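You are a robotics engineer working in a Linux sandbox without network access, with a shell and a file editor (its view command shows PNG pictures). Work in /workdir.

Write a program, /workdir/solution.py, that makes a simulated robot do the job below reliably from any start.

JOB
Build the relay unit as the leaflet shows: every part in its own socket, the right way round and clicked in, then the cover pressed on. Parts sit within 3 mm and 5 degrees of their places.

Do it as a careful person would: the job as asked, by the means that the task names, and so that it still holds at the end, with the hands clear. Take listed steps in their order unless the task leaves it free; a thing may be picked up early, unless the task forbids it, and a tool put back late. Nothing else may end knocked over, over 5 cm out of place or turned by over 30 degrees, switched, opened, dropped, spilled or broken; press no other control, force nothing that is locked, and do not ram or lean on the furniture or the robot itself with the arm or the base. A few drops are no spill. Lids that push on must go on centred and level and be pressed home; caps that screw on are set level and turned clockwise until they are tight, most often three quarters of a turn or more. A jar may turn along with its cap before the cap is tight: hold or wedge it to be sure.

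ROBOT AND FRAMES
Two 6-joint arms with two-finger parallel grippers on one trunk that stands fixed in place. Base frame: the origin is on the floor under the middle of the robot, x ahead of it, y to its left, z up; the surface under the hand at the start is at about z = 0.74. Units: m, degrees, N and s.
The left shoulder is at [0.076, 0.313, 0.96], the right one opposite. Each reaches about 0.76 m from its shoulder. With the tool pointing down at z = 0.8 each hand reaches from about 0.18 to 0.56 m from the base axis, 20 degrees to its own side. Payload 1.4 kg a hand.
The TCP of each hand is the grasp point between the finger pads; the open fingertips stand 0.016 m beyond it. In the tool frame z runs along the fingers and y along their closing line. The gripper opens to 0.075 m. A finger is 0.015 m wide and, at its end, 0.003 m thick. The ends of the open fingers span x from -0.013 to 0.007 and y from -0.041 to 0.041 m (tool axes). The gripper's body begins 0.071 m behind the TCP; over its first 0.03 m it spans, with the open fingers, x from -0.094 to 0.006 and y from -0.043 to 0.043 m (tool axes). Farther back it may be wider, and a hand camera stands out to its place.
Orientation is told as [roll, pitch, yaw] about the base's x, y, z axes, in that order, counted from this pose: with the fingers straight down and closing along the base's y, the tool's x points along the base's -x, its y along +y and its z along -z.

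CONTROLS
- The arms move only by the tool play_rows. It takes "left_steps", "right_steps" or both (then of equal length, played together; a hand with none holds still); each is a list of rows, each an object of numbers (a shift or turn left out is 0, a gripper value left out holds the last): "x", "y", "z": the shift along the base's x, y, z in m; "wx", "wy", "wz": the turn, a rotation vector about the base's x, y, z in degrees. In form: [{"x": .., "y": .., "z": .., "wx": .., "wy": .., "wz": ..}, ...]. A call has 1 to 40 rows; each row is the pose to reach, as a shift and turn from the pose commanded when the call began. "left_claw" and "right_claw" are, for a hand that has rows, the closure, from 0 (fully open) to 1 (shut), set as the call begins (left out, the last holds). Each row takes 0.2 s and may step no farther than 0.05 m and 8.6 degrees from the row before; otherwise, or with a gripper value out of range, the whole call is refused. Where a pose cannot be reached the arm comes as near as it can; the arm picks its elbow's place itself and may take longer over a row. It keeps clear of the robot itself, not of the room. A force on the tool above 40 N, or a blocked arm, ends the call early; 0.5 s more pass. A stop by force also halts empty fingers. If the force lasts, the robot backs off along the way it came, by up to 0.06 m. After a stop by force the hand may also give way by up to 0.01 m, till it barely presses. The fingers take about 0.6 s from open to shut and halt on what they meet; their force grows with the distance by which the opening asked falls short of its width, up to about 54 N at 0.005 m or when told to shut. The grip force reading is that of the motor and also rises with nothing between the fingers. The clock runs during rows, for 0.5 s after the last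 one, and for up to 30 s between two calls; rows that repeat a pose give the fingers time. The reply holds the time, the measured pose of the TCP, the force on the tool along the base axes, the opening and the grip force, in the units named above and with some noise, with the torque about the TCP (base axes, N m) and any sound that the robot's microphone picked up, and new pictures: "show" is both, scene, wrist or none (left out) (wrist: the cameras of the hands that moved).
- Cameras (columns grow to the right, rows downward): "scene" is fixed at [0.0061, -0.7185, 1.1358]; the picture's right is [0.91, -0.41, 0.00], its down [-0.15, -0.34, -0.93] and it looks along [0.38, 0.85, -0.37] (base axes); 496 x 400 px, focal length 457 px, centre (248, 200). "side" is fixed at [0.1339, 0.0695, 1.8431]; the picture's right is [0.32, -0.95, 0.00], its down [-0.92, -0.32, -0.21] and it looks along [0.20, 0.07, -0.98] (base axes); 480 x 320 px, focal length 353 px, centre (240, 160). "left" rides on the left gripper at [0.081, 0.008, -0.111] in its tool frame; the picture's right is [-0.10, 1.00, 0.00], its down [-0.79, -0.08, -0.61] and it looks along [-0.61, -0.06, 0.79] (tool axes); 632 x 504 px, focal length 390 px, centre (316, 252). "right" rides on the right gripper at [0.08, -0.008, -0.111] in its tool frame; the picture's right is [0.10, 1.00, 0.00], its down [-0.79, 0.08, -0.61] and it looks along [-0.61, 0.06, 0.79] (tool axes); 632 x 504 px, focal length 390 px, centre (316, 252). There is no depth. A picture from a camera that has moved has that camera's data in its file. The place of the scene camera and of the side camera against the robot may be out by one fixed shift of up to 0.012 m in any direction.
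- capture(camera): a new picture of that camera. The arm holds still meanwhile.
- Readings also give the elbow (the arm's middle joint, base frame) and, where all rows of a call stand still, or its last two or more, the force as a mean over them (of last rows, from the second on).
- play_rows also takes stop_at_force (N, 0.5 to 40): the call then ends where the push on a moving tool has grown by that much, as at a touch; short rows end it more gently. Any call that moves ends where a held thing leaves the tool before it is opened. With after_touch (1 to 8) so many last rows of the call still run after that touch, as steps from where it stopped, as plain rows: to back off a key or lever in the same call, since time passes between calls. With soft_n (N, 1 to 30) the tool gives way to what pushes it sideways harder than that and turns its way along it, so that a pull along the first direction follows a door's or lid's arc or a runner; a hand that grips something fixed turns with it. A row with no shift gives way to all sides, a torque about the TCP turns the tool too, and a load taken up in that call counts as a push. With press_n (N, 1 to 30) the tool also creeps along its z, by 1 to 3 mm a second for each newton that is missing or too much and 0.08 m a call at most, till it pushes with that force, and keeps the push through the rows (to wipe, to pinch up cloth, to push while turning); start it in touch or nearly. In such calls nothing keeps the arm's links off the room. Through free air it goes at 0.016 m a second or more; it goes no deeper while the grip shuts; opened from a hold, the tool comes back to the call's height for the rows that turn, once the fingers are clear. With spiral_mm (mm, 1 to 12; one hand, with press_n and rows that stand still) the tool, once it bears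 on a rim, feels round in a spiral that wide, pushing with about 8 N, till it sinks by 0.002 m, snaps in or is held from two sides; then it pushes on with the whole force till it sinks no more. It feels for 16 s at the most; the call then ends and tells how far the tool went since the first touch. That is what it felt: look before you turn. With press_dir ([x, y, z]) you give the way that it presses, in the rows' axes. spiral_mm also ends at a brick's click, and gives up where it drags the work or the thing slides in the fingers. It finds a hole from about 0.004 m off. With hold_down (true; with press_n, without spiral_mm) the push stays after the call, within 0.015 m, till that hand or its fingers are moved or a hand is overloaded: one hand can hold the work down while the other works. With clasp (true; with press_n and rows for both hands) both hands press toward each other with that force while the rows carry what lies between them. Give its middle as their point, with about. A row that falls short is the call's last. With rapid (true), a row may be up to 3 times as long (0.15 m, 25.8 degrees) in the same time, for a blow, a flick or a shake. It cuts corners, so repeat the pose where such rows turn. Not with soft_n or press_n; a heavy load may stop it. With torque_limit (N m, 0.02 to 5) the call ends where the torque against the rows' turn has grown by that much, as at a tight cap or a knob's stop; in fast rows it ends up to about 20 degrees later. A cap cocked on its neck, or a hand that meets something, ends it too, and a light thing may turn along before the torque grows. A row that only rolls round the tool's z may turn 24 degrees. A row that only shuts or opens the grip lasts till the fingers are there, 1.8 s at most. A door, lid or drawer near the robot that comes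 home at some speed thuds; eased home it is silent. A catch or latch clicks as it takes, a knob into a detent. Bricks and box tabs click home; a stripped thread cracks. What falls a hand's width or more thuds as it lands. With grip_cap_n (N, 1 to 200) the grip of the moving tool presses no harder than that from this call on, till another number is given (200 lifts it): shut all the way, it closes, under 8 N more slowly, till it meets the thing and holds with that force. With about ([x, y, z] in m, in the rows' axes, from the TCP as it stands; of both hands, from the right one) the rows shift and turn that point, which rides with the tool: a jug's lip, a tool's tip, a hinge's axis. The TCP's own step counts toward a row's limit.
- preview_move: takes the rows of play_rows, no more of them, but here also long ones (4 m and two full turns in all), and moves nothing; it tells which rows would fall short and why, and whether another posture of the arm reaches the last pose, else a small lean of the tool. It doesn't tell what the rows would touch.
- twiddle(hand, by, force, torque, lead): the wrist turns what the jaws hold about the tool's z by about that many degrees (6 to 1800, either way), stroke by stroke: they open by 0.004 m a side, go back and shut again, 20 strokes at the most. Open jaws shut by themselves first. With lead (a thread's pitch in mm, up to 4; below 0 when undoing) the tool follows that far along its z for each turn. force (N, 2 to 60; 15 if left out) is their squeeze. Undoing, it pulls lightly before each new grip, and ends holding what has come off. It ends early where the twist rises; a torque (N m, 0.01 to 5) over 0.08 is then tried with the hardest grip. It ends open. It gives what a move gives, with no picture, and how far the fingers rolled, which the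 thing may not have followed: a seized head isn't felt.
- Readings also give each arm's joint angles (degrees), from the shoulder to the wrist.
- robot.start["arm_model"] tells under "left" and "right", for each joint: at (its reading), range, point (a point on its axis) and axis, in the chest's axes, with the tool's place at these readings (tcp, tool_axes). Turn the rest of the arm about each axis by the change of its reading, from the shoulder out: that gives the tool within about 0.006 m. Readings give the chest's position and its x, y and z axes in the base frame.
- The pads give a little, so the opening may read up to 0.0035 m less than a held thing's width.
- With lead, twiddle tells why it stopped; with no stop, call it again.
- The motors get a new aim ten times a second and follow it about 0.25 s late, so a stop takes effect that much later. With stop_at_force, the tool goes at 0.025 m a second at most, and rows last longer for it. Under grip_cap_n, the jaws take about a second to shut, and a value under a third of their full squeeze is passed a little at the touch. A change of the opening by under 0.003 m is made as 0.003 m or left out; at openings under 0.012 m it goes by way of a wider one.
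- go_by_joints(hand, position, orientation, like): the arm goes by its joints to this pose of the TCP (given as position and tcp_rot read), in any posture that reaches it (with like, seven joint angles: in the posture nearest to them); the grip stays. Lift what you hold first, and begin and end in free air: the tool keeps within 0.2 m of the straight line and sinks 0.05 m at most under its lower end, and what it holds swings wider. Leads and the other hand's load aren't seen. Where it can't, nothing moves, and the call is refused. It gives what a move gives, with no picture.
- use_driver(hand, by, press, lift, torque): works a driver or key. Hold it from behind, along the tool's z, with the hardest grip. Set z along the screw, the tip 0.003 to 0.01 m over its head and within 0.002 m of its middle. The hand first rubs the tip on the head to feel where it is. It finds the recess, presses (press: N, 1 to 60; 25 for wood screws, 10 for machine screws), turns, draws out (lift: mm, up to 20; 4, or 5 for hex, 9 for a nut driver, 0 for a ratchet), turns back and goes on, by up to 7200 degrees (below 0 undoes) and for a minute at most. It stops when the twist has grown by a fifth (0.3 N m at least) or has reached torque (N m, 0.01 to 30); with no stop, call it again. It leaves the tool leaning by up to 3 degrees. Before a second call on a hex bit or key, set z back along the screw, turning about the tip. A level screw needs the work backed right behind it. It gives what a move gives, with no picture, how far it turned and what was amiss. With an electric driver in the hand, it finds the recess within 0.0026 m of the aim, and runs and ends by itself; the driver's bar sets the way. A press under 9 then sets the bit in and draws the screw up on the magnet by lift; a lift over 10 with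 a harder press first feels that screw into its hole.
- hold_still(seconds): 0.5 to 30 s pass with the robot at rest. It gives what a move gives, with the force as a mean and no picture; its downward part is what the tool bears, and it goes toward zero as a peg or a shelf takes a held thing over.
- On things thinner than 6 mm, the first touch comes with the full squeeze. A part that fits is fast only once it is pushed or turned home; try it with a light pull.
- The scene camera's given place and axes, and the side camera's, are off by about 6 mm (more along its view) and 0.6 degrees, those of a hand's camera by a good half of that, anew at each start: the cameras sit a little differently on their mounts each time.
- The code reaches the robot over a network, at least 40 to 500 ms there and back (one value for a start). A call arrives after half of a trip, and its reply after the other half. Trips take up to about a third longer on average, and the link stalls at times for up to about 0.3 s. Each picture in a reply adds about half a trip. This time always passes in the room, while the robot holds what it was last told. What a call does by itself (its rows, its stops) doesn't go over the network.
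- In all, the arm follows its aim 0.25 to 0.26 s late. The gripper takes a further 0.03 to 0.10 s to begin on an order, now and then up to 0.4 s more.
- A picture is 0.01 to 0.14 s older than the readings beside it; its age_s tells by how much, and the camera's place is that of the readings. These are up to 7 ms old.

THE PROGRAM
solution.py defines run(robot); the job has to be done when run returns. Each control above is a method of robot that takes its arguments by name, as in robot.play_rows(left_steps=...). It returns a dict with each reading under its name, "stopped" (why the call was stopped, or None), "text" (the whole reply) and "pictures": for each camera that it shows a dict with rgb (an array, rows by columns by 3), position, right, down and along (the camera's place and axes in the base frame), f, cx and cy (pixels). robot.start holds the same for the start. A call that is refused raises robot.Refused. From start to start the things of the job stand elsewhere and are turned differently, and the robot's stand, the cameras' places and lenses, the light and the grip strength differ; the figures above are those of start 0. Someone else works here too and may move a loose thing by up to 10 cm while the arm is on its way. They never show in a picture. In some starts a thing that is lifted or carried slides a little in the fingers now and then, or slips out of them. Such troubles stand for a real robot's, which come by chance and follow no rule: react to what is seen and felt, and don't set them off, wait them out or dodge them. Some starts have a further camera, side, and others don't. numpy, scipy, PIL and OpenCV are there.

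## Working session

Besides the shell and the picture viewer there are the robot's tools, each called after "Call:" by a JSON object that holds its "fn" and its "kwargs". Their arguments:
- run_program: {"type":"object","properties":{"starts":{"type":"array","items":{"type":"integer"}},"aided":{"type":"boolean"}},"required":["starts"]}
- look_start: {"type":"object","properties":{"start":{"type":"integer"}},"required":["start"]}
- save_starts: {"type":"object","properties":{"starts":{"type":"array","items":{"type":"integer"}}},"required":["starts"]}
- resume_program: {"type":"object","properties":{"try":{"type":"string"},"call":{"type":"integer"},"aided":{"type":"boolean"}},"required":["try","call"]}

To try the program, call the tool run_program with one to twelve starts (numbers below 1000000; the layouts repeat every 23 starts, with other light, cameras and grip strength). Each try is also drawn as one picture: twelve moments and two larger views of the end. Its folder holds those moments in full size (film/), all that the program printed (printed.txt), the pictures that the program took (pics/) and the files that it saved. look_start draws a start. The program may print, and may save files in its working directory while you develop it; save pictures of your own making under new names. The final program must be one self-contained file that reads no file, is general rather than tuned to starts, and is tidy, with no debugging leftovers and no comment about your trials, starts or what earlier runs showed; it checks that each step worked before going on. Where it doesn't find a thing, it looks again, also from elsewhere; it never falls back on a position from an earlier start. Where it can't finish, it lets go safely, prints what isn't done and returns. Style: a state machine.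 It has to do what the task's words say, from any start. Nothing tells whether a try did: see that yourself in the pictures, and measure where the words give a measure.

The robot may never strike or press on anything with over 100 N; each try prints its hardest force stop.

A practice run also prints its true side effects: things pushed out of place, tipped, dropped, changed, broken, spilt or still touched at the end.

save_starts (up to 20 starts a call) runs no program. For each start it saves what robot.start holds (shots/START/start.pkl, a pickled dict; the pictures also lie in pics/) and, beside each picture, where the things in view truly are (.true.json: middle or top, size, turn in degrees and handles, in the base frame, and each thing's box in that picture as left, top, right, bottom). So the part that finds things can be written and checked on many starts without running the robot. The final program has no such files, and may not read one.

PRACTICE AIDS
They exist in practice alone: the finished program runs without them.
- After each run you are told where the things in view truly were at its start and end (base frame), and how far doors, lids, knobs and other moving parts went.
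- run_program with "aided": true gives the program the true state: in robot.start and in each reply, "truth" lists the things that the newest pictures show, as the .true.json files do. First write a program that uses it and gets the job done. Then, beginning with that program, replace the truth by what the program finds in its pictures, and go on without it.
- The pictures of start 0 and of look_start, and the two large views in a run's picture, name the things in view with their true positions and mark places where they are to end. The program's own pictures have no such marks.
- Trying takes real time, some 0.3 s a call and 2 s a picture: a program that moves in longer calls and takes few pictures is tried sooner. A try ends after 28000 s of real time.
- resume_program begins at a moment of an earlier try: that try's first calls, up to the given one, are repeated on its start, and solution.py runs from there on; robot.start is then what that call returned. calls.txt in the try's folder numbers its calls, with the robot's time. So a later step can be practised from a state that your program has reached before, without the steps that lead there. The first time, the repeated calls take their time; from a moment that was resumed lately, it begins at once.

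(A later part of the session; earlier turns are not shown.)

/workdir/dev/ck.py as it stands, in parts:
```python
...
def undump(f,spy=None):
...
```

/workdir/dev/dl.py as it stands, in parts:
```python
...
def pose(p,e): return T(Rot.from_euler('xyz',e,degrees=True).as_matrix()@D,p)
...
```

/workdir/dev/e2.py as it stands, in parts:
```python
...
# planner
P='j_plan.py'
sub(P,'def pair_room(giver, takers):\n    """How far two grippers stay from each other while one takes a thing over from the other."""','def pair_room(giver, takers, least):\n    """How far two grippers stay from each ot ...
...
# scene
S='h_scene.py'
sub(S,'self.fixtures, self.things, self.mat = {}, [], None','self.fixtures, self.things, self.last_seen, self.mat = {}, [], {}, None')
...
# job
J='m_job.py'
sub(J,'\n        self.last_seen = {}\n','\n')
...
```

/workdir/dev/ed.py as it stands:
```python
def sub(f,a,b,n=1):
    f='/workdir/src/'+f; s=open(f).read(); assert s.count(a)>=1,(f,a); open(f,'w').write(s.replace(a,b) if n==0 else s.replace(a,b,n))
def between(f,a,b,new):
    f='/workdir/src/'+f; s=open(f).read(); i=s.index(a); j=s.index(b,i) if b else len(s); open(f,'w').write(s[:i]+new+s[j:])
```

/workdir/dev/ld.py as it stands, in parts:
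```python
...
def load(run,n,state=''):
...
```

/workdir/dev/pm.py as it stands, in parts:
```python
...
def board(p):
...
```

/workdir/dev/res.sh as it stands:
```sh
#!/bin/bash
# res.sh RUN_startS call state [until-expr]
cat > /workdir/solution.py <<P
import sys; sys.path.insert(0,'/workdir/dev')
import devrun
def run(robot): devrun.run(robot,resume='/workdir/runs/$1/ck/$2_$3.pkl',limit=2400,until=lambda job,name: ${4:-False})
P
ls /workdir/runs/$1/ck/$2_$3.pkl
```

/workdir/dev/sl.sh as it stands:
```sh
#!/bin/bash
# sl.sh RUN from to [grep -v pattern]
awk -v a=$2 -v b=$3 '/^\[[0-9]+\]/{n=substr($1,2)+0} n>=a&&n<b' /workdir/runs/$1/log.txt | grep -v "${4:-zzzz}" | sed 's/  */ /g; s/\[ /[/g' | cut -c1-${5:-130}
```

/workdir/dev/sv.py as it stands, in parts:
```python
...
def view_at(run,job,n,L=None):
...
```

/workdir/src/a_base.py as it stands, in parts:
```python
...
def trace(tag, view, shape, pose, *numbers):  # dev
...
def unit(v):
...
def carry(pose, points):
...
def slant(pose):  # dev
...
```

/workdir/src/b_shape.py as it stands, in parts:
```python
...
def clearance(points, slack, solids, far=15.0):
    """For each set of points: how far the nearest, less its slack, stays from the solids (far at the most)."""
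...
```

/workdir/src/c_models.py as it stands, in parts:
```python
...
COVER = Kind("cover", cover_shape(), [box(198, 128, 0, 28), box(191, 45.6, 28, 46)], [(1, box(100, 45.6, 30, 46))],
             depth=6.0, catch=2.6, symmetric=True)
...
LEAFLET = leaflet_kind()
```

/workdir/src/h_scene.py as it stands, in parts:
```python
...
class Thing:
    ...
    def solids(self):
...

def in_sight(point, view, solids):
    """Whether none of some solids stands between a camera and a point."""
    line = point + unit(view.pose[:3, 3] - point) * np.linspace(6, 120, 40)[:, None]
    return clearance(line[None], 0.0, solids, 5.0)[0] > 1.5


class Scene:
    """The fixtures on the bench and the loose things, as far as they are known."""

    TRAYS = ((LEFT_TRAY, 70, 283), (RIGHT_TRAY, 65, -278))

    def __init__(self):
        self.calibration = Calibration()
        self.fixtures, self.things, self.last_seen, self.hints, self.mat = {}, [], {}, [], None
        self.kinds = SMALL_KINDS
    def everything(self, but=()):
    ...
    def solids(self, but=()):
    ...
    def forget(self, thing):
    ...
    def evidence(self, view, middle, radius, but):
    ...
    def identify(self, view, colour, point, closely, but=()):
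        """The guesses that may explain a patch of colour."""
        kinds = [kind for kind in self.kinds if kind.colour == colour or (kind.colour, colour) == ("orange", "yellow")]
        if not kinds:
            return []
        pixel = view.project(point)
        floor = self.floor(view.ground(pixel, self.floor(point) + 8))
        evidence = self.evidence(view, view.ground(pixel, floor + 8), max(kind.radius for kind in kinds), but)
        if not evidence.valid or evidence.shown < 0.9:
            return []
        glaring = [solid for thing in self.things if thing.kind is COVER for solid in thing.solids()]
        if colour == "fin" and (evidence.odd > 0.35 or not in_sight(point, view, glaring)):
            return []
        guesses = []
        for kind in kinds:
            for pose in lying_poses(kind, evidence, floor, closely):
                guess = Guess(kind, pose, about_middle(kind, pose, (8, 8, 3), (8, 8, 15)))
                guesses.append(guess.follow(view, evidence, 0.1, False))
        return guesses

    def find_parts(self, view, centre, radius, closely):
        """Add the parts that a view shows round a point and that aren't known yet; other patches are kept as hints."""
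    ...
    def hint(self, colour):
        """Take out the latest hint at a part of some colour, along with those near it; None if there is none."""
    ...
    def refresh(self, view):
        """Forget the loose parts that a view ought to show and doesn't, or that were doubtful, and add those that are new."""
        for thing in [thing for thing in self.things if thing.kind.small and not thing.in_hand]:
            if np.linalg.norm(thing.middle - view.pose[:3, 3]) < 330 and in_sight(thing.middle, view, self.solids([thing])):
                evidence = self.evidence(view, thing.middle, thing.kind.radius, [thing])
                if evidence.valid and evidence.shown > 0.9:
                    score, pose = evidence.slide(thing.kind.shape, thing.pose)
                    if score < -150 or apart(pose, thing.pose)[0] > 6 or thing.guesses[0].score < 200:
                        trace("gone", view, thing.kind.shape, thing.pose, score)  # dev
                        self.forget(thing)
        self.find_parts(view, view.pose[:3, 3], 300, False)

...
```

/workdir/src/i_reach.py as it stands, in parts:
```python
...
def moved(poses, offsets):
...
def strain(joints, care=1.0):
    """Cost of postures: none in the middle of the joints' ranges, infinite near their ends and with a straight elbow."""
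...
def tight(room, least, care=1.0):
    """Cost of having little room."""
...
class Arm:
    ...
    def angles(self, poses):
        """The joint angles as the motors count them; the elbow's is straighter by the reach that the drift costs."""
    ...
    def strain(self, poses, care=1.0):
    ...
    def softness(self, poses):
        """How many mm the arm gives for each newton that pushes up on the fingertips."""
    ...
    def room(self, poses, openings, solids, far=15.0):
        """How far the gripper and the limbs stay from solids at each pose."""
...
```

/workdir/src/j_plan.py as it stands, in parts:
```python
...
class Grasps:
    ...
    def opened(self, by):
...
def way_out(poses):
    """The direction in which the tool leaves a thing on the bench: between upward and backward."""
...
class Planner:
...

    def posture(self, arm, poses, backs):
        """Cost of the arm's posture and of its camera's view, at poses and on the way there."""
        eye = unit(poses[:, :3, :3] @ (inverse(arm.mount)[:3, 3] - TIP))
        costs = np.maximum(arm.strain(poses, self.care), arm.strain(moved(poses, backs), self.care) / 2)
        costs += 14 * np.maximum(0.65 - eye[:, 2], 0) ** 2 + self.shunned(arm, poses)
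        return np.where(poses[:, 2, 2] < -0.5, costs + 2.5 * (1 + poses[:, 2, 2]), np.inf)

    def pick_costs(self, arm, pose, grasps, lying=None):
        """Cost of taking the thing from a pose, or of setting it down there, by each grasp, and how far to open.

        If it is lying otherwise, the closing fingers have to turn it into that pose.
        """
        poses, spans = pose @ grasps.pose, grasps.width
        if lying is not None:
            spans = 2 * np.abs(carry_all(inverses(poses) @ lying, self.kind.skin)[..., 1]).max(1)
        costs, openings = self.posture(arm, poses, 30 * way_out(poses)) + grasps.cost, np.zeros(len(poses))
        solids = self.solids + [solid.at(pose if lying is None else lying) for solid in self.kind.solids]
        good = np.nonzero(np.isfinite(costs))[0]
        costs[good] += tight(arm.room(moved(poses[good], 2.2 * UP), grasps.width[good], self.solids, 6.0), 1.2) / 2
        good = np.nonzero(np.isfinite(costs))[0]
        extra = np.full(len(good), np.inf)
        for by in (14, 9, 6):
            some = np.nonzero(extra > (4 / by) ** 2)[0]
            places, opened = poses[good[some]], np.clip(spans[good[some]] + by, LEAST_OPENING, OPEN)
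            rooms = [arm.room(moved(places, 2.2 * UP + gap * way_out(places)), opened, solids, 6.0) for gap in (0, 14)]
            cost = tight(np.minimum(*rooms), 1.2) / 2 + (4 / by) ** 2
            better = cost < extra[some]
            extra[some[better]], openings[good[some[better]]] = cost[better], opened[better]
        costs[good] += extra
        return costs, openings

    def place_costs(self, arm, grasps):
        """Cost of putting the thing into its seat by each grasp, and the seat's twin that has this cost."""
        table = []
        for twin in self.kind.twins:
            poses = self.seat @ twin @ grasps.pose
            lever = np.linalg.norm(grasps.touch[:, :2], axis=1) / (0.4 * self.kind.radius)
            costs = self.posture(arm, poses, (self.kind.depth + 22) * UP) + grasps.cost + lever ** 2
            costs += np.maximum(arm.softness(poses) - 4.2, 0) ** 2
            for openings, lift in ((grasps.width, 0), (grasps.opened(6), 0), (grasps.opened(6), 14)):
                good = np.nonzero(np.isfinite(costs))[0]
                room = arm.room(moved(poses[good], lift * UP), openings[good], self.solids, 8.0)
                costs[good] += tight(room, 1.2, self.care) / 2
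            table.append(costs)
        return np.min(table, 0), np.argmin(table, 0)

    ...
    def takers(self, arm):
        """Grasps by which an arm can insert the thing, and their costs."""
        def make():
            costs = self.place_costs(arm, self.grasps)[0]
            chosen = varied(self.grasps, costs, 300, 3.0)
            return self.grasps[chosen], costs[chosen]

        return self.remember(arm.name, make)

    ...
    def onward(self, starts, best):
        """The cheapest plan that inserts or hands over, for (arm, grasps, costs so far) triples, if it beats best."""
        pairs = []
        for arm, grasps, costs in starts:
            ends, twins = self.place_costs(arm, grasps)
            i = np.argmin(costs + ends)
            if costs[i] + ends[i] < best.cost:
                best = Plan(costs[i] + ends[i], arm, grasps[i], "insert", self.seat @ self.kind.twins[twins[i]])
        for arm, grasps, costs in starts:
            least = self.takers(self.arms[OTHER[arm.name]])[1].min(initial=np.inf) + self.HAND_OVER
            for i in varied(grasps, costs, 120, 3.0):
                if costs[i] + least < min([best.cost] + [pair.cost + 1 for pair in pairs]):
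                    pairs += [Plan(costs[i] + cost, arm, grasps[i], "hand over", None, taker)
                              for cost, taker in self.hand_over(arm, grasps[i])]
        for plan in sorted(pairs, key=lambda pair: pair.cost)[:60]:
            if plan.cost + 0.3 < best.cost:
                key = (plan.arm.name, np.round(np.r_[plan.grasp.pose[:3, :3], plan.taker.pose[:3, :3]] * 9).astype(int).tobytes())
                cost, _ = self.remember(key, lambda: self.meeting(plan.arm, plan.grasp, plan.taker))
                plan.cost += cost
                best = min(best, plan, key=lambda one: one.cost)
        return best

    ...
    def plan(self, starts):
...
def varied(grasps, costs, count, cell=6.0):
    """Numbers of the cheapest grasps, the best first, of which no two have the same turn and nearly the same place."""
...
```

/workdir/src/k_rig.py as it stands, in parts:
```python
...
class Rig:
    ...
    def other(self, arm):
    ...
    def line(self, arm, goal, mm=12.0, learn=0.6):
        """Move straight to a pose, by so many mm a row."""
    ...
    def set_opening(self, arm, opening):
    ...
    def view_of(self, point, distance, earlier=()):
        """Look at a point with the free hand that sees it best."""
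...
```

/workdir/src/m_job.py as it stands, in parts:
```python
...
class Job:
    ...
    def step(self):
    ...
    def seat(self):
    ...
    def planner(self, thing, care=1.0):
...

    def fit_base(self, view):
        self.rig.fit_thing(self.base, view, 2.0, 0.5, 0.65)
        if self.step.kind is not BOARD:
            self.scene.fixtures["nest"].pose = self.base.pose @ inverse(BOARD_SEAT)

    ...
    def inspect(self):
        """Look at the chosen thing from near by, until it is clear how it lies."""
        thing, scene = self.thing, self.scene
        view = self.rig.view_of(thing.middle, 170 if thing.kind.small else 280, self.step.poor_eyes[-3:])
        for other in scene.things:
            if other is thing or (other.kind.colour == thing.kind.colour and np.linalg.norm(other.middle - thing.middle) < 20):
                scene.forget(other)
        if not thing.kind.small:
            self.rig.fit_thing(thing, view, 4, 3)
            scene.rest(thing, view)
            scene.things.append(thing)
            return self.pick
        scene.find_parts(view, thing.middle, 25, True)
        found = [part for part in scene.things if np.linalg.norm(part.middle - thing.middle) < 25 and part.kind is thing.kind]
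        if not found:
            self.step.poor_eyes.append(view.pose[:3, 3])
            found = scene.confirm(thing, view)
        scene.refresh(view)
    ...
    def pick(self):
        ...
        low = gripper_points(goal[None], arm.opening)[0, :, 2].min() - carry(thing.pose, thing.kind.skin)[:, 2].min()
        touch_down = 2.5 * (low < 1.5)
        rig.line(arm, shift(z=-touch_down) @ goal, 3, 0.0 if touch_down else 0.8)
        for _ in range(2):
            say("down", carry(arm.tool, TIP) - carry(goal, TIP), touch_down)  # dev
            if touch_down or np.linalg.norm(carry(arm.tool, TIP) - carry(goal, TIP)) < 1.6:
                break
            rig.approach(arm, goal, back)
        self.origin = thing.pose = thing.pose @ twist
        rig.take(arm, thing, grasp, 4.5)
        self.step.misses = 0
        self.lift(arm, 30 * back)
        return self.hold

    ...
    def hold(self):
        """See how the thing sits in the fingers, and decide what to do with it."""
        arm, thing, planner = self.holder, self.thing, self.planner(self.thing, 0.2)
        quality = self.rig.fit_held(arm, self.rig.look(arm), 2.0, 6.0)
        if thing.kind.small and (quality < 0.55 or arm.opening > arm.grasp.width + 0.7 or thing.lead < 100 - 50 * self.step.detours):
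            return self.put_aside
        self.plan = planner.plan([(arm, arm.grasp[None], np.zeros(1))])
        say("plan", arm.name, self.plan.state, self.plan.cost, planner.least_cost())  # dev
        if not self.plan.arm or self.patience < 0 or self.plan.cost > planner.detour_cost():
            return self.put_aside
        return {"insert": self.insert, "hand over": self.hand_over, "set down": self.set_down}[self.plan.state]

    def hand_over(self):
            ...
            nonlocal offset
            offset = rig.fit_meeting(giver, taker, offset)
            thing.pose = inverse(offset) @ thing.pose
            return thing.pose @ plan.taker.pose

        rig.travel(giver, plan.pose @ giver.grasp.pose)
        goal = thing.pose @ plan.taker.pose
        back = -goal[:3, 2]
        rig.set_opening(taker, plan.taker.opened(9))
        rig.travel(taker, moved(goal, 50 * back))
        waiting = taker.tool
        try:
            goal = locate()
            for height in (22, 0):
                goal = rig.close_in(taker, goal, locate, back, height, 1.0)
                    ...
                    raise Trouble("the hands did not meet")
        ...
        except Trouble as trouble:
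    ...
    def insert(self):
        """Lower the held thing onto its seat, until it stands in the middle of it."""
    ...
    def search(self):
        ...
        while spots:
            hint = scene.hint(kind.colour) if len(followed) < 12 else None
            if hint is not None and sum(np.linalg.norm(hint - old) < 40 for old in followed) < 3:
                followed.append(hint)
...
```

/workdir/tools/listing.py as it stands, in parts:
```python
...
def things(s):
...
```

```bash
cd /workdir; grep -n "LEAFLET =" -B3 -A6 src/c_models.py; cat > /tmp/a.py <<'E'
import sys; sys.path.insert(0,'/workdir/dev')
from ld import *
def detail(pl,arm,g):
    for twin in pl.kind.twins:
        poses=pl.seat@twin@g.pose
        if poses[0,2,2]>-0.3: continue
        print('  tilt',180-slant(poses[0]),'dir',poses[0,:3,2],'ang',arm.angles(poses)[0],'strain',arm.strain(poses,pl.care),arm.strain(moved(poses,(pl.kind.depth+22)*UP),pl.care),'soft',arm.softness(poses),'gc',g.cost,
          'room',[arm.room(moved(poses,l*UP),o,pl.solids,8.0) for o,l in ((g.width,0),(g.opened(6),0),(g.opened(6),14))],'tip',carry(g.pose[0],TIP), 'post',pl.posture(arm,poses,(pl.kind.depth+22)*UP))
for a,b in ((523,554),(578,597),(644,666),(690,712),(763,782)):
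    job=load('047_start214',a,'hand_over'); p=job.plan; arm=job.rig.other(p.arm); pl=job.planner(job.thing)
    print(a,'planned',arm.name,pl.place_costs(arm,p.taker[None])[0]); detail(pl,arm,p.taker[None])
    job=load('047_start214',b,'put_aside'); arm=job.holder; pl=job.planner(job.thing,0.2)
    print(b,'actual',arm.name,pl.place_costs(arm,arm.grasp[None])[0]); detail(pl,arm,arm.grasp[None])
pl=job.planner(job.thing)
for arm in job.arms.values():
    t,c=pl.takers(arm); print(arm.name,c[:8])
    for i in range(min(3,len(c))): detail(pl,arm,t[i][None])
E
python /tmp/a.py
```

```text
242-    return Kind("leaflet", shape.done(), [taper(grow(foot, 9), 0, grow(top, 9), 280)])
243-
244-
245:LEAFLET = leaflet_kind()
523 planned left [inf]
  tilt 14.027510016814801 dir [ 0.  -0.2 -1. ] ang [ -7.8  70.9  30.5  68.9 -15.2 -96.1] strain [inf] [inf] soft [4.9] gc [1.3] room [array([6.4]), array([6.4]), array([8.])] tip [ 3.1  0.  15.8] post [inf]
  tilt 15.988900743813844 dir [ 0.   0.3 -1. ] ang [-25.4  84.7  13.8  90.3  12.9  65.6] strain [inf] [inf] soft [4.7] gc [1.3] room [array([8.]), array([8.]), array([8.])] tip [ 3.1  0.  15.8] post [inf]
554 actual left [inf]
  tilt 13.781085606829635 dir [ 0.  -0.2 -1. ] ang [ -7.9  71.2  29.   69.6 -14.9 -96.1] strain [3.4] [inf] soft [4.9] gc [2.9] room [array([7.6]), array([7.6]), array([8.])] tip [ 3.5  0.1 17. ] post [inf]
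  tilt 15.748293420163861 dir [ 0.   0.3 -1. ] ang [-25.4  84.5  13.8  90.3  12.8  65.8] strain [inf] [inf] soft [4.7] gc [2.9] room [array([8.]), array([8.]), array([8.])] tip [ 3.5  0.1 17. ] post [inf]
578 planned left [inf]
  tilt 14.027510016814801 dir [ 0.  -0.2 -1. ] ang [ -7.8  70.9  30.5  68.9 -15.2 -96.1] strain [inf] [inf] soft [4.9] gc [1.3] room [array([6.4]), array([6.4]), array([8.])] tip [ 3.1  0.  15.8] post [inf]
  tilt 15.988900743813844 dir [ 0.   0.3 -1. ] ang [-25.4  84.7  13.8  90.3  12.9  65.6] strain [inf] [inf] soft [4.7] gc [1.3] room [array([8.]), array([8.]), array([8.])] tip [ 3.1  0.  15.8] post [inf]
597 actual left [inf]
  tilt 14.177633500761146 dir [ 0.  -0.2 -1. ] ang [ -7.7  71.   29.8  69.2 -15.3 -96. ] strain [3.2] [inf] soft [4.9] gc [2.4] room [array([7.3]), array([7.3]), array([8.])] tip [ 3.2  0.  16.8] post [inf]
  tilt 16.14439029501787 dir [ 0.   0.3 -1. ] ang [-25.5  84.6  13.8  90.4  13.1  65.6] strain [inf] [inf] soft [4.7] gc [2.4] room [array([8.]), array([8.]), array([8.])] tip [ 3.2  0.  16.8] post [inf]
644 planned left [inf]
  tilt 14.027510016814801 dir [ 0.  -0.2 -1. ] ang [ -7.8  70.9  30.5  68.9 -15.2 -96.1] strain [inf] [inf] soft [4.9] gc [1.3] room [array([6.4]), array([6.4]), array([8.])] tip [ 3.1  0.  15.8] post [inf]
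  tilt 15.988900743813844 dir [ 0.   0.3 -1. ] ang [-25.4  84.7  13.8  90.3  12.9  65.6] strain [inf] [inf] soft [4.7] gc [1.3] room [array([8.]), array([8.]), array([8.])] tip [ 3.1  0.  15.8] post [inf]
666 actual left [inf]
  tilt 14.041126516039554 dir [ 0.  -0.2 -1. ] ang [ -7.8  71.   30.   69.1 -15.2 -96.1] strain [3.2] [inf] soft [4.9] gc [1.2] room [array([6.3]), array([6.3]), array([8.])] tip [ 3.6 -0.  15.7] post [inf]
  tilt 16.006877567184517 dir [ 0.   0.3 -1. ] ang [-25.4  84.7  13.8  90.3  13.   65.7] strain [inf] [inf] soft [4.7] gc [1.2] room [array([8.]), array([8.]), array([8.])] tip [ 3.6 -0.  15.7] post [inf]
690 planned left [inf]
  tilt 14.027510016814801 dir [ 0.  -0.2 -1. ] ang [ -7.8  70.9  30.5  68.9 -15.2 -96.1] strain [inf] [inf] soft [4.9] gc [1.3] room [array([6.4]), array([6.4]), array([8.])] tip [ 3.1  0.  15.8] post [inf]
  tilt 15.988900743813844 dir [ 0.   0.3 -1. ] ang [-25.4  84.7  13.8  90.3  12.9  65.6] strain [inf] [inf] soft [4.7] gc [1.3] room [array([8.]), array([8.]), array([8.])] tip [ 3.1  0.  15.8] post [inf]
712 actual left [inf]
  tilt 13.659968907558977 dir [ 0.  -0.2 -1. ] ang [ -7.9  71.1  30.1  68.9 -14.8 -96.3] strain [3.2] [inf] soft [4.9] gc [0.7] room [array([5.]), array([5.]), array([8.])] tip [ 3.5 -0.  14.3] post [inf]
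  tilt 15.62375278743042 dir [ 0.   0.3 -1. ] ang [-25.3  84.8  13.8  90.   12.6  65.8] strain [inf] [inf] soft [4.7] gc [0.7] room [array([7.2]), array([7.2]), array([8.])] tip [ 3.5 -0.  14.3] post [inf]
763 planned left [inf]
  tilt 14.027510016814801 dir [ 0.  -0.2 -1. ] ang [ -7.8  70.9  30.5  68.9 -15.2 -96.1] strain [inf] [inf] soft [4.9] gc [1.3] room [array([6.4]), array([6.4]), array([8.])] tip [ 3.1  0.  15.8] post [inf]
  tilt 15.988900743813844 dir [ 0.   0.3 -1. ] ang [-25.4  84.7  13.8  90.3  12.9  65.6] strain [inf] [inf] soft [4.7] gc [1.3] room [array([8.]), array([8.]), array([8.])] tip [ 3.1  0.  15.8] post [inf]
782 actual left [inf]
  tilt 13.981043382135738 dir [ 0.  -0.2 -1. ] ang [ -7.8  71.   30.1  69.  -15.1 -96.2] strain [3.2] [inf] soft [4.9] gc [1.1] room [array([6.1]), array([6.1]), array([8.])] tip [ 3.7  0.  15.5] post [inf]
  tilt 15.945267691413505 dir [ 0.   0.3 -1. ] ang [-25.4  84.7  13.8  90.2  12.9  65.7] strain [inf] [inf] soft [4.7] gc [1.1] room [array([8.]), array([8.]), array([8.])] tip [ 3.7  0.  15.5] post [inf]
left [3.2 3.2 5.1 5.1 5.3 5.3 5.4 5.4]
  tilt 30.51524308738169 dir [ 0.5  0.  -0.9] ang [-18.7  52.4  72.1  25.4   8.8 -14.1] strain [0.] [0.] soft [5.3] gc [1.1] room [array([4.3]), array([4.3]), array([7.2])] tip [ 0.   2.4 12.7] post [0.8]
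  tilt 29.513863878818597 dir [-0.5  0.  -0.9] ang [-15.6  84.5  13.8 112.7  -8.3 167.9] strain [inf] [inf] soft [4.1] gc [1.1] room [array([4.3]), array([4.3]), array([7.2])] tip [ 0.   2.4 12.7] post [inf]
  tilt 29.513863878818597 dir [-0.5  0.  -0.9] ang [-15.6  84.5  13.8 112.7  -8.3 167.9] strain [inf] [inf] soft [4.1] gc [1.1] room [array([4.3]), array([4.3]), array([7.2])] tip [ 0.  -2.4 12.7] post [inf]
  tilt 30.51524308738172 dir [ 0.5  0.  -0.9] ang [-18.7  52.4  72.1  25.4   8.8 -14.1] strain [0.] [0.] soft [5.3] gc [1.1] room [array([4.3]), array([4.3]), array([7.2])] tip [ 0.  -2.4 12.7] post [0.8]
  tilt 29.022689782995712 dir [ 0.  -0.5 -0.9] ang [ -3.7  71.4  38.2  62.6 -30.2 -92.4] strain [1.8] [2.2] soft [5.6] gc [0.8] room [array([2.6]), array([3.7]), array([8.])] tip [ 6.3  0.  15.8] post [2.1]
  tilt 30.984903666844815 dir [ 0.   0.5 -0.9] ang [-28.6  88.   13.8  96.   25.4  59.5] strain [inf] [inf] soft [5.2] gc [0.8] room [array([1.3]), array([1.3]), array([8.])] tip [ 6.3  0.  15.8] post [inf]
right []
```

```bash
cd /workdir/dev; cat > /tmp/e.py <<'E'
from ed import *
sub('j_plan.py','def posture(self, arm, poses, backs):','def posture(self, arm, poses, backs, care):')
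sub('j_plan.py','np.maximum(arm.strain(poses, self.care), arm.strain(moved(poses, backs), self.care) / 2)','np.maximum(arm.strain(poses, care), arm.strain(moved(poses, backs), care) / 2)')
sub('j_plan.py','self.posture(arm, poses, 30 * way_out(poses)) + grasps.cost','self.posture(arm, poses, 30 * way_out(poses), self.care) + grasps.cost')
sub('j_plan.py','def place_costs(self, arm, grasps):','def place_costs(self, arm, grasps, care):')
sub('j_plan.py','self.posture(arm, poses, (self.kind.depth + 22) * UP) + grasps.cost','self.posture(arm, poses, (self.kind.depth + 22) * UP, care) + grasps.cost')
sub('j_plan.py','costs[good] += tight(room, 1.2, self.care) / 2','costs[good] += tight(room, 1.2, care) / 2')
sub('j_plan.py','''        """Grasps by which an arm can insert the thing, and their costs."""
        def make():
            costs = self.place_costs(arm, self.grasps)[0]
            chosen = varied(self.grasps, costs, 300, 3.0)
            return self.grasps[chosen], costs[chosen]
''','''        """Grasps by which an arm can insert the thing, and their costs; those that leave little margin cost more."""
        def make():
            costs = self.place_costs(arm, self.grasps, max(self.care, 0.3))[0]
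            chosen = varied(self.grasps, costs, 300, 3.0)
            marginal = [np.isinf(self.place_costs(arm, self.grasps[chosen], care)[0]) for care in (0.6, 1.0)]
            return self.grasps[chosen], costs[chosen] + 3 * sum(marginal)
''')
sub('j_plan.py','ends, twins = self.place_costs(arm, grasps)','ends, twins = self.place_costs(arm, grasps, self.care)')
sub('m_job.py','''    def fit_base(self, view):''','''    def shun(self, arm, grasp):
        """Note that a grasp did not get the thing to its seat."""
        self.step.failures += [(arm.name, self.seat @ twin @ grasp.pose) for twin in self.thing.kind.twins]

    def fit_base(self, view):''')
sub('m_job.py','''        self.plan = planner.plan([(arm, arm.grasp[None], np.zeros(1))])
''','''        handed_over = self.plan is not None and self.plan.taker is not None and self.plan.arm is not arm
        self.plan = planner.plan([(arm, arm.grasp[None], np.zeros(1))])
        if handed_over and self.plan.state != "insert":
            self.shun(arm, arm.grasp)
''')
sub('m_job.py','''        self.origin = thing.pose = thing.pose @ twist
''','''        self.plan, self.origin = plan, thing.pose @ twist
        thing.pose = self.origin
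''')
sub('m_job.py','''        handed_over = self.plan is not None and self.plan.taker is not None and self.plan.arm is not arm
''','''        handed_over = self.plan.arm not in (arm, None)
''')
sub('m_job.py','''            rig.set_opening(taker, plan.taker.opened(9))
            rig.line(taker, waiting, 8)
''','''            self.shun(taker, plan.taker)
            rig.set_opening(taker, plan.taker.opened(9))
            rig.line(taker, waiting, 8)
''')
sub('m_job.py','''        view = self.rig.view_of(thing.middle, 170 if thing.kind.small else 280, self.step.poor_eyes[-3:])
        for other in scene.things:
            if other is thing or (other.kind.colour == thing.kind.colour and np.linalg.norm(other.middle - thing.middle) < 20):
                scene.forget(other)
''','''        try:
            view = self.rig.view_of(thing.middle, 170 if thing.kind.small else 280, self.step.poor_eyes[-3:])
        finally:
            for other in scene.things:
                if other.kind.colour == thing.kind.colour and np.linalg.norm(other.middle - thing.middle) < 20:
                    scene.forget(other)
''')
sub('m_job.py','''            hint = scene.hint(kind.colour) if len(followed) < 12 else None
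''','''            hint = scene.hint(kind.colour) if views and len(followed) < 12 else None
''')
sub('h_scene.py','''        glaring = [solid for thing in self.things if thing.kind is COVER for solid in thing.solids()]
        if colour == "fin" and (evidence.odd > 0.35 or not in_sight(point, view, glaring)):
            return []
''','''        deceptive = [thing for thing in self.everything() if thing.kind is LEAFLET or (thing.kind, colour) == (COVER, "fin")]
        if not in_sight(point, view, sum((thing.solids() for thing in deceptive), [])) or (colour == "fin" and evidence.odd > 0.35):
            return []
''')
E
PYTHONPATH=. python /tmp/e.py; cd ..; sed -n 225,246p src/c_models.py; grep -n "colour" src/c_models.py | head -20; grep -n "place_costs\|posture(" src/*.py dev/*.py | grep -v "^src/j_plan"
```

```text
LEFT_TRAY = tray_kind("left tray", 210.4, [rect(14.2, 30, x, -28, 3.9) for x in TRAY_COLUMNS] + [
    rect(29.4, 5.4, -45, 29), rect(17.4, 5.4, -49, 43), disc(2.4, 33.5, 36), disc(2.4, 56.5, 36)])
RIGHT_TRAY = tray_kind("right tray", 210.4, [rect(15.5, 2.4, x, -31) for x in TRAY_COLUMNS]
                       + [rect(16.1, 9, x, 30, 2.8) for x in TRAY_COLUMNS])
REST = tray_kind("rest", 200.4, ribs=(-62, 62))
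RELAYS = {colour: relay_kind(colour) for colour in ("orange", "blue")}
FUSES = {colour: fuse_kind(colour) for colour in FUSE_COLOURS}
BLOCK, SINK, RADIO, BOARD = block_kind(), sink_kind(), radio_kind(), board_kind()
COVER = Kind("cover", cover_shape(), [box(198, 128, 0, 28), box(191, 45.6, 28, 46)], [(1, box(100, 45.6, 30, 46))],
             depth=6.0, catch=2.6, symmetric=True)
SMALL_KINDS = [*RELAYS.values(), *FUSES.values(), BLOCK, SINK, RADIO]


def leaflet_kind():
    foot, top = rect(424, 200, 0, 100), rect(424, 47, 0, 176.5)
    shape = Shape()
    shape.loft([(foot, 0), (top, 272)], "paper")
    return Kind("leaflet", shape.done(), [taper(grow(foot, 9), 0, grow(top, 9), 280)])


LEAFLET = leaflet_kind()
64:    for x, colour in zip(COLUMNS, FUSE_COLOURS):
66:        shape.patch(rect(18.4, 4.8, x, 30.2), 0, colour)
99:def relay_shape(colour):
102:    shape.block(13.1, 29.25, 7.35, 30.65, 1.0, colour)
110:def fuse_shape(colour):
112:    shape.prism(rect(18.0, 4.5), 6.55, 17.5, colour)
113:    shape.prism(rect(18.8, 5.1), 17.5, 18.9, colour)
164:    def __init__(self, name, shape, solids, grips=(), colour=None, stands=(0,), depth=0.0, catch=0.0, symmetric=False):
165:        self.name, self.shape, self.solids, self.grips, self.colour = name, shape, solids, grips, colour
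184:def relay_kind(colour):
187:    return Kind(colour + " relay", relay_shape(colour), [whole], grips, colour, (0, 2, 3, 4, 5), 6.9, 7.0)
190:def fuse_kind(colour):
193:    return Kind(colour + " fuse", fuse_shape(colour), [body, box(14.5, 0.8, 0, 6.55)], grips, colour, (2, 4), 6.4, 1.4, True)
230:RELAYS = {colour: relay_kind(colour) for colour in ("orange", "blue")}
231:FUSES = {colour: fuse_kind(colour) for colour in FUSE_COLOURS}
dev/built_v1.py:1881:    def posture(self, arm, poses, backs):
dev/built_v1.py:1896:        costs, openings = self.posture(arm, poses, 30 * way_out(poses)) + grasps.cost, np.zeros(len(poses))
dev/built_v1.py:1912:    def place_costs(self, arm, grasps):
dev/built_v1.py:1918:            costs = self.posture(arm, poses, (self.kind.depth + 22) * UP) + grasps.cost + lever ** 2
dev/built_v1.py:1952:            costs = self.place_costs(arm, self.grasps)[0]
dev/built_v1.py:1975:            ends, twins = self.place_costs(arm, grasps)
dev/t27.py:9:        P=Planner(sc,arms,t,seat); st=P.picks(t.pose); E={h:P.place_costs(a,P.grasps)[0] for h,a in arms.items()}
dev/t41.py:8:            cc,tw=p.place_costs(arm,g[i:i+1]); pose=(p.seat@p.kind.twins[tw[0]]@g.pose[i])[None]
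```

```bash
cd /workdir/dev; grep -n "def distance" -A8 ../src/b_shape.py; cat > /tmp/e.py <<'E'
from ed import *
sub('h_scene.py','''        deceptive = [thing for thing in self.everything() if thing.kind is LEAFLET or (thing.kind, colour) == (COVER, "fin")]
        if not in_sight(point, view, sum((thing.solids() for thing in deceptive), [])) or (colour == "fin" and evidence.odd > 0.35):
            return []
''','''        if sight_room(point, view, self.fixtures["leaflet"].solids()) < -12:
            return []
        glaring = [solid for thing in self.things if thing.kind is COVER for solid in thing.solids()]
        if colour == "fin" and (evidence.odd > 0.35 or sight_room(point, view, glaring) < 0):
            return []
''')
between('h_scene.py','def in_sight(','class Scene:','''def sight_room(point, view, solids):
    """How far solids stay from the line between a camera and a point."""
    ray = view.pose[:3, 3] - point
    return clearance((point + unit(ray) * np.arange(6, np.linalg.norm(ray), 3)[:, None])[None], 0.0, solids, 5.0)[0]


''')
sub('h_scene.py','in_sight(thing.middle, view, self.solids([thing]))','sight_room(thing.middle, view, self.solids([thing])) > 1.5')
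sub('m_job.py','if other.kind.colour == thing.kind.colour and np.linalg.norm(other.middle - thing.middle) < 20:','if other is thing or (other.kind.small and other.kind.colour == thing.kind.colour\n                                      and np.linalg.norm(other.middle - thing.middle) < 20):')
E
PYTHONPATH=. python /tmp/e.py; cd ..; cat > /tmp/a.py <<'E'
import sys; sys.path.insert(0,'/workdir/dev')
from sv import *
run='047_start218'
job=load(run,404,'search'); sc=job.scene
print(sc.hints)
v=view_at(run,job,406); n=len(sc.things); sc.find_parts(v,v.pose[:3,3],300,True); print([(t.kind.name,t.middle) for t in sc.things[n:]])
job=load('047_start214',522,'hold'); arm=job.holder
t=time.time(); pl=job.planner(job.thing,0.2); p=pl.plan([(arm,arm.grasp[None],np.zeros(1))]); print(p.state,p.cost,time.time()-t, pl.place_costs(job.rig.other(arm),p.taker[None],1.0))
E
python /tmp/a.py; dev/res.sh 047_start214 510 choose
```

```text
110:    def distance(self, points):
111-        """A lower bound of the distance of points from the body; inside it is below 0."""
112-        return (self.normals @ points.T - self.offsets[:, None]).max(0)
113-
114-    def skin(self, spacing):
115-        """Points on its surface."""
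116-        counts = [math.ceil(max(np.linalg.norm(self.corners[a] - self.corners[b]) for a, b in pairs) / spacing) + 1
117-                  for pairs in (((0, 1), (4, 5)), ((0, 3), (4, 7)), ((0, 4), (2, 6)))]
118-        grid = np.array(list(itertools.product(*(np.linspace(0, 1, count) for count in counts))))
[('orange', array([ 622.1, -260.4,  750. ])), ('orange', array([ 623.2, -258.6,  750. ])), ('orange', array([ 623.3, -264. ,  750. ])), ('orange', array([ 623. , -260.7,  750. ])), ('orange', array([ 622.6, -258.7,  750. ])), ('orange', array([ 622.1, -260.4,  750. ])), ('orange', array([797. , -99.6, 750. ])), ('red', array([ 834. , -137.4,  750. ])), ('yellow', array([ 821.6, -147.7,  750. ])), ('fin', array([775.1, -71.1, 750. ])), ('orange', array([797. , -99.6, 750. ])), ('red', array([ 834. , -137.4,  750. ])), ('yellow', array([ 821.6, -147.7,  750. ])), ('fin', array([775.1, -71.1, 750. ])), ('orange', array([739.8, 327.1, 746.4])), ('orange', array([ 773.5, -256.6,  750. ])), ('orange', array([ 622.1, -269.3,  750. ])), ('red', array([ 841.1, -234.6,  750. ])), ('green', array([ 826.9, -282.6,  750. ])), ('orange', array([ 773.5, -256.6,  750. ])), ('red', array([ 841.1, -234.6,  750. ])), ('green', array([ 826.9, -282.6,  750. ]))]
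[]
hand over 7.431716894191572 0.3286745548248291 (array([5.1]), array([0]))
/workdir/runs/047_start214/ck/510_choose.pkl
```

Call:
{"fn": "resume_program", "kwargs": {"try": "047_start214", "call": 510, "aided": true}}

```text
start 214: the program ran to its end; ended at 2180 s after 651 calls; force stops 0; side effects: none; picture: runs/048_start214/film.png
truly, at the start (base frame, m): relay board middle [0.418, 0.469, 0.766], turned -81.0 degrees; orange relay middle [0.637, 0.463, 0.754], turned 126.0 degrees; red fuse middle [0.429, 0.104, 0.742], turned -70.0 degrees; terminal block middle [0.394, -0.061, 0.747], turned -88.0 degrees; blue relay middle [0.57, 0.341, 0.763], turned -90.0 degrees; yellow fuse middle [0.632, 0.041, 0.742], turned 111.0 degrees; terminal block middle [0.342, -0.081, 0.747], turned 46.0 degrees; blue relay middle [0.559, 0.256, 0.754], turned -90.0 degrees; blue fuse middle [0.795, -0.233, 0.742], turned -108.0 degrees; terminal block middle [0.408, -0.008, 0.747], turned 115.0 degrees; orange relay middle [0.753, 0.395, 0.746], turned 65.0 degrees; green fuse middle [0.704, -0.09, 0.742], turned -140.0 degrees; terminal block middle [0.701, 0.083, 0.747], turned 60.0 degrees; radio module middle [0.662, 0.527, 0.748], turned 53.0 degrees; heat sink middle [0.347, 0.139, 0.75], turned -84.0 degrees; clear cover middle [0.414, -0.262, 0.763], turned 81.0 degrees
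truly, at the end (base frame, m): relay board middle [0.532, 0.101, 0.775], turned -90.0 degrees; orange relay middle [0.532, 0.173, 0.78], turned -90.0 degrees; red fuse middle [0.571, 0.173, 0.775], turned -90.0 degrees; terminal block middle [0.49, 0.173, 0.775], turned -90.0 degrees; blue relay middle [0.532, 0.142, 0.78], turned -90.0 degrees; yellow fuse middle [0.571, 0.142, 0.775], turned -90.0 degrees; terminal block middle [0.49, 0.142, 0.775], turned -90.0 degrees; blue relay middle [0.532, 0.06, 0.78], turned -91.0 degrees; blue fuse middle [0.571, 0.06, 0.775], turned 90.0 degrees; terminal block middle [0.49, 0.06, 0.775], turned -90.0 degrees; orange relay middle [0.532, 0.031, 0.782], turned -90.0 degrees; green fuse middle [0.571, 0.029, 0.775], turned -91.0 degrees; terminal block middle [0.49, 0.029, 0.775], turned -90.0 degrees; radio module middle [0.571, 0.101, 0.773], turned -90.0 degrees; heat sink middle [0.491, 0.101, 0.775], turned -90.0 degrees; clear cover middle [0.533, 0.1, 0.787], turned 90.0 degrees
calls 1161 troubles 0 left 0 668s
```

```bash
cd /workdir; python dev/st.py 048_start214 600; cat dev/tt.py; python dev/tt.py 048_start214 510 1161 "orange relay" | tail -30
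```

```text
048_start214 
 yellow fuse: insp510 pick512 hand523 inse542 push550 rele553 
 blue fuse: insp556 pick561 drag561 insp571 insp573 insp575 pick577 drag577 insp587 pick589 put_600 sear604 insp606 pick611 hand623 inse642 push657 rele660 
 green fuse: insp663 pick668 drag668 insp678 pick688 drag688 insp698 insp700 pick704 put_719 sear723 insp725 pick730 put_742 sear746 insp748 pick753 hand763 inse782 push794 rele798 
 terminal block: insp801 pick804 hand817 inse839 push847 rele850 insp853 pick859 hand869 inse888 push898 rele901 insp904 pick910 hand920 inse939 push955 rele958 insp961 pick965 drag965 insp976 pick980 drag980 insp990 pick994 hand1005 inse1021 push1031 rele1034 
 heat sink: insp1037 pick1040 inse1051 push1065 rele1068 
 radio module: insp1071 pick1073 inse1087 push1104 rele1107 
 cover: insp1110 pick1113 hand1124 inse1143 push1151 rele1156 
 : fini1159
"tt.py RUN a b name : truth of things along calls"
import sys,glob; sys.path.insert(0,'/workdir/dev'); import ck, numpy as np
T,L=ck.undump(sorted(glob.glob(f"/workdir/runs/{sys.argv[1]}*"))[0]+'/trace.pkl')
seen={}; n=0
for l in L:
    if int(sys.argv[2])<=l['n']<=int(sys.argv[3]) and l.get('truth'):
        for t in l['truth']:
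            if any(s in t['name'] for s in sys.argv[4:]):
                d={k:v for k,v in t.items() if k in('centre','yaw','tilt')}
                key=np.r_[np.array(d['centre'])*1000,d.get('yaw',0),d.get('tilt',0)]
                old=seen.setdefault(t['name'],[]); many=sum(u['name']==t['name'] for u in l['truth'])>1 or 'block' in t['name'] or 'relay' in t['name']
                if all(np.abs(key-k).max()>1.5 for k in (old if many else old[-1:])) and n<70: print(l['n'],l['tag'],t['name'],*d.values()); old.append(key); n+=1
511 inspect orange relay [0.533, 0.172, 0.78] -91.0 0
511 inspect orange relay [0.532, 0.028, 0.78] -90.0 0
797 push orange relay [0.534, 0.028, 0.78] -90.0 0
802 inspect orange relay [0.533, 0.032, 0.781] -90.0 14
1030 insert orange relay [0.533, 0.031, 0.782] -90.0 12
```

```bash
cd /workdir; dev/sl.sh 048_start214 782 803 'meet' 150; python dev/lg.py 048_start214 790 803 | cut -c1-220; python dev/tt.py 048_start214 780 803 "green fuse" "relay board"; python dev/tr.py 048_start214 794 796 raw=1
```

```text
[782] 276s insert green fuse
 held 0.80 [0.2 0. -0.5 0. -0. 0. ]
 thing unit 0.74 [4.1 -0. 2.2 0.9 -1.5 0.1]
 held 0.69 [0.2 -0. -0.2 0. -0.6 0. ]
 thing unit 0.73 [0.3 -0.3 -0.2 0.1 -0.1 -0.1]
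 close in 12.40 [-1.7 -0.7 -1.2] 1.83 0.80
 held 0.70 [0.1 -0. -0.2 -0. -0. 0. ]
 thing unit 0.72 [-0.4 0.1 -0.3 0. 0.1 0.1]
 close in 12.40 [-0.7 0.7 -1.6] 1.00 0.21
 held 0.81 [0.2 -0. -0.1 0. -0.4 0. ]
 thing unit 0.73 [0.1 0.1 -0.3 -0.1 0. 0. ]
 close in 12.40 [-0.5 1. -0.8] 1.14 0.44
 held 0.83 [0.1 -0. -0.1 0. -0.2 0. ]
 thing unit 0.70 [-0. 0.1 0.4 0.1 -0. -0.1]
 close in 12.40 [0.8 -0.5 1.7] 0.92 0.37
 held 0.72 [0.7 -0. 0.1 -0.1 -2.3 0.1]
 thing unit 0.69 [0.6 0.3 0.1 -0.1 -0.1 0.1]
 lowered [0.4 0.7 3.2 -2. -0.1 -0.2] 0.72 [0.3 -0.5 2.5] 0
[794] 287s push green fuse
 hidden 21 109
 thing unit 0.67 [-0.9 -1.2 -1.9 -0.3 0.1 -0.1]
 leant [0.4 0.5 3.2 -1.9 -0.1 -0.2] [0.9 -1.2 11. ]
 pushed 17 [1.7 -0.5 -0.9] 0
 pushed 23 [3.3 -2.2 0.9] 1
[798] 293s release green fuse
[801] 295s choose terminal block
[801] 308s inspect terminal block
 first 220.63 0.80 [-0. 1. -0.] [392.4 -62.4 747. ]
791 insert l 8 [-0.4  0.8 -0.8]  [559.   30.  795.5] [0.5, -33.0, -2.4] [0.2, -0.1, 0.3] 0.0175 [] 
793 insert l 6 [  0.5  -0.5 -13. ]  [561.1  28.7 788. ] [0.4, -33.6, -2.7] [0.3, -0.5, 2.5] 0.0175 [] 
795 push l 7 [-38.6  18.6 -45. ]  [559.7  29.4 785.7] [0.6, -33.4, -2.9] [0.9, -1.2, 11.0] 0.0175 [] 
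797 push l 7 [-40.3  19.9 -38.9]  [562.4  29.2 788.7] [0.3, -34.3, -2.1] [1.7, -0.5, -0.9] 0.0175 ['stops so far: 1', 'stopped in row 7 (left hand): the arm was blocked; the commanded pose is now the measured one'] 
798 push l 14 [-110.    53.8 -110.8]  [561.9  29.6 783.2] [0.6, -34.0, -2.2] [3.3, -2.2, 0.9] 0.0175 ['heard: snap', 'stops so far: 2', 'stopped in row 14 (left hand): the arm was blocked; the commanded pose is now the m
799 release l 4 [ 0. -0.  0.]  [561.7  29.4 783.2] [0.6, -33.9, -2.2] [0.2, 0.2, 0.5] 0.0175 ['stops so far: 2'] 
800 release l 1 [0. 0. 0.] 0.6693333333333333 [558.1  31.3 781.2] [0.9, -32.8, -2.4] [-0.2, -0.1, 1.6] 0.0246 ['stops so far: 2'] 
801 release l 6 [-3.7  2.  28. ]  [548.1  34.6 798.3] [1.8, -30.0, -3.4] [-0.9, 0.0, -1.0] 0.0246 ['stops so far: 2'] 
802 inspect l 18 [-272.   392.3  148.1]  [278.1 427.4 951.8] [-0.3, 2.6, 28.2] [1.8, 0.2, 0.6] 0.0246 ['stops so far: 2'] 
803 inspect r 15 [ 123.   388.9 -152.3]  [402.5 -42.7 798.9] [1.6, -11.2, 34.0] [-3.6, -1.4, 0.2] 0.0267 ['stops so far: 2'] 
780 hand_over relay board [0.533, 0.1, 0.775] -90.0 0
780 hand_over green fuse [0.402, 0.003, 0.872] 171.0 19
783 insert green fuse [0.569, 0.032, 0.799] -93.0 1
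785 insert green fuse [0.572, 0.029, 0.789] -93.0 3
787 insert green fuse [0.571, 0.027, 0.789] -93.0 3
791 insert green fuse [0.569, 0.028, 0.786] -93.0 4
793 insert green fuse [0.572, 0.027, 0.779] -93.0 4
798 push green fuse [0.572, 0.028, 0.775] -91.0 4
800 release green fuse [0.572, 0.028, 0.775] -91.0 0
```

View /workdir/view/a.png

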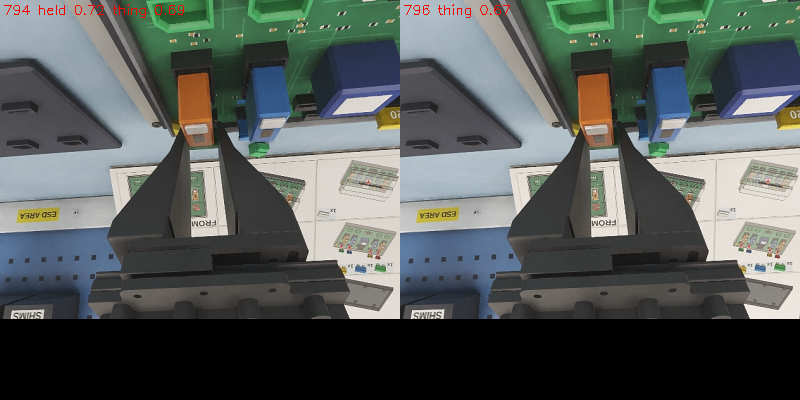

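```bash
cd /workdir; cat > dev/chk.py <<'E'
"chk.py RUN... : last truth of each seated part; prints those tilted or off, and when it began"
import sys,glob; sys.path.insert(0,'/workdir/dev'); import ck, numpy as np, os
Z={'relay':780,'fuse':775,'block':775,'sink':775,'radio':773,'cover':787}
for pat in sys.argv[1:]:
  for d in sorted(glob.glob(f"/workdir/runs/{pat}*")):
    if not os.path.exists(d+'/trace.pkl'): continue
    T,L=ck.undump(d+'/trace.pkl'); board=None; seats={}
    for l in L:
        for t in l.get('truth') or []:
            if t['name']=='relay board': board=np.array(t['centre'])*1000
        if board is None or abs(board[2]-775)>1.5: continue
        for t in l.get('truth') or []:
            k=[k for k in Z if t['name'].endswith(k) or t['name'].startswith(k+' m')]
            if not k: continue
            c=np.array(t['centre'])*1000; r=c-board
            if abs(r[0])<60 and abs(r[1])<95 and abs(c[2]-Z[k[0]])<9:
                key=(k[0],min((-72,-41,0,41,72),key=lambda y:abs(y-r[1])))
                yaw=(t['yaw']+180)%180-90; good=t['tilt']<2.5 and abs(c[2]-Z[k[0]])<0.9 and abs(yaw)<3.5
                h=seats.setdefault(key,[]); h.append((l['n'],l['tag'],good,t['tilt'],yaw,c[2]))
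    out=[]
    for key,h in seats.items():
        if not h[-1][2]:
            i=max([i for i,e in enumerate(h) if e[2]],default=-1)
            out.append((key,'good till',h[i][:2] if i>=0 else None,'then',h[min(i+1,len(h)-1)][:2],'last',h[-1][3:]))
    print(d.split('/')[-1],len(seats),*out,sep='\n   ' if out else ' ')
E
python dev/chk.py 041 044 046 047 048
```

```text
041_start0 15
041_start13 15
041_start15 15
041_start9
   7
   (('relay', -72), 'good till', (348, 'push'), 'then', (349, 'release'), 'last', (1, 1.0, np.float64(781.0)))
044_start209 12
044_start223
   15
   (('relay', 72), 'good till', (771, 'pick'), 'then', (772, 'pick'), 'last', (2, -1.0, np.float64(781.0)))
044_start224
   15
   (('relay', 41), 'good till', (923, 'push'), 'then', (924, 'release'), 'last', (1, 0.0, np.float64(781.0)))
044_start225 15
044_start226
   15
   (('relay', 72), 'good till', (1132, 'push'), 'then', (1133, 'push'), 'last', (1, 0.0, np.float64(781.0)))
044_start227
   15
   (('relay', -41), 'good till', (1092, 'push'), 'then', (1093, 'release'), 'last', (1, 1.0, np.float64(781.0)))
   (('relay', -72), 'good till', (1003, 'push'), 'then', (1004, 'release'), 'last', (1, 0.0, np.float64(781.0)))
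044_start228
   15
   (('relay', -72), 'good till', (241, 'push'), 'then', (242, 'release'), 'last', (1, 0.0, np.float64(781.0)))
044_start229 15
046_start209 15
047_start208 15
047_start210 15
047_start211 15
047_start212 15
047_start213 15
047_start214 5
047_start215
   15
   (('relay', 72), 'good till', (1042, 'push'), 'then', (1043, 'release'), 'last', (1, 0.0, np.float64(781.0)))
047_start216 15
047_start217 15
047_start218 4
047_start219 15
047_start221 15
048_start214
   15
   (('relay', -72), 'good till', (801, 'release'), 'then', (802, 'inspect'), 'last', (11, 0.0, np.float64(782.0)))
```

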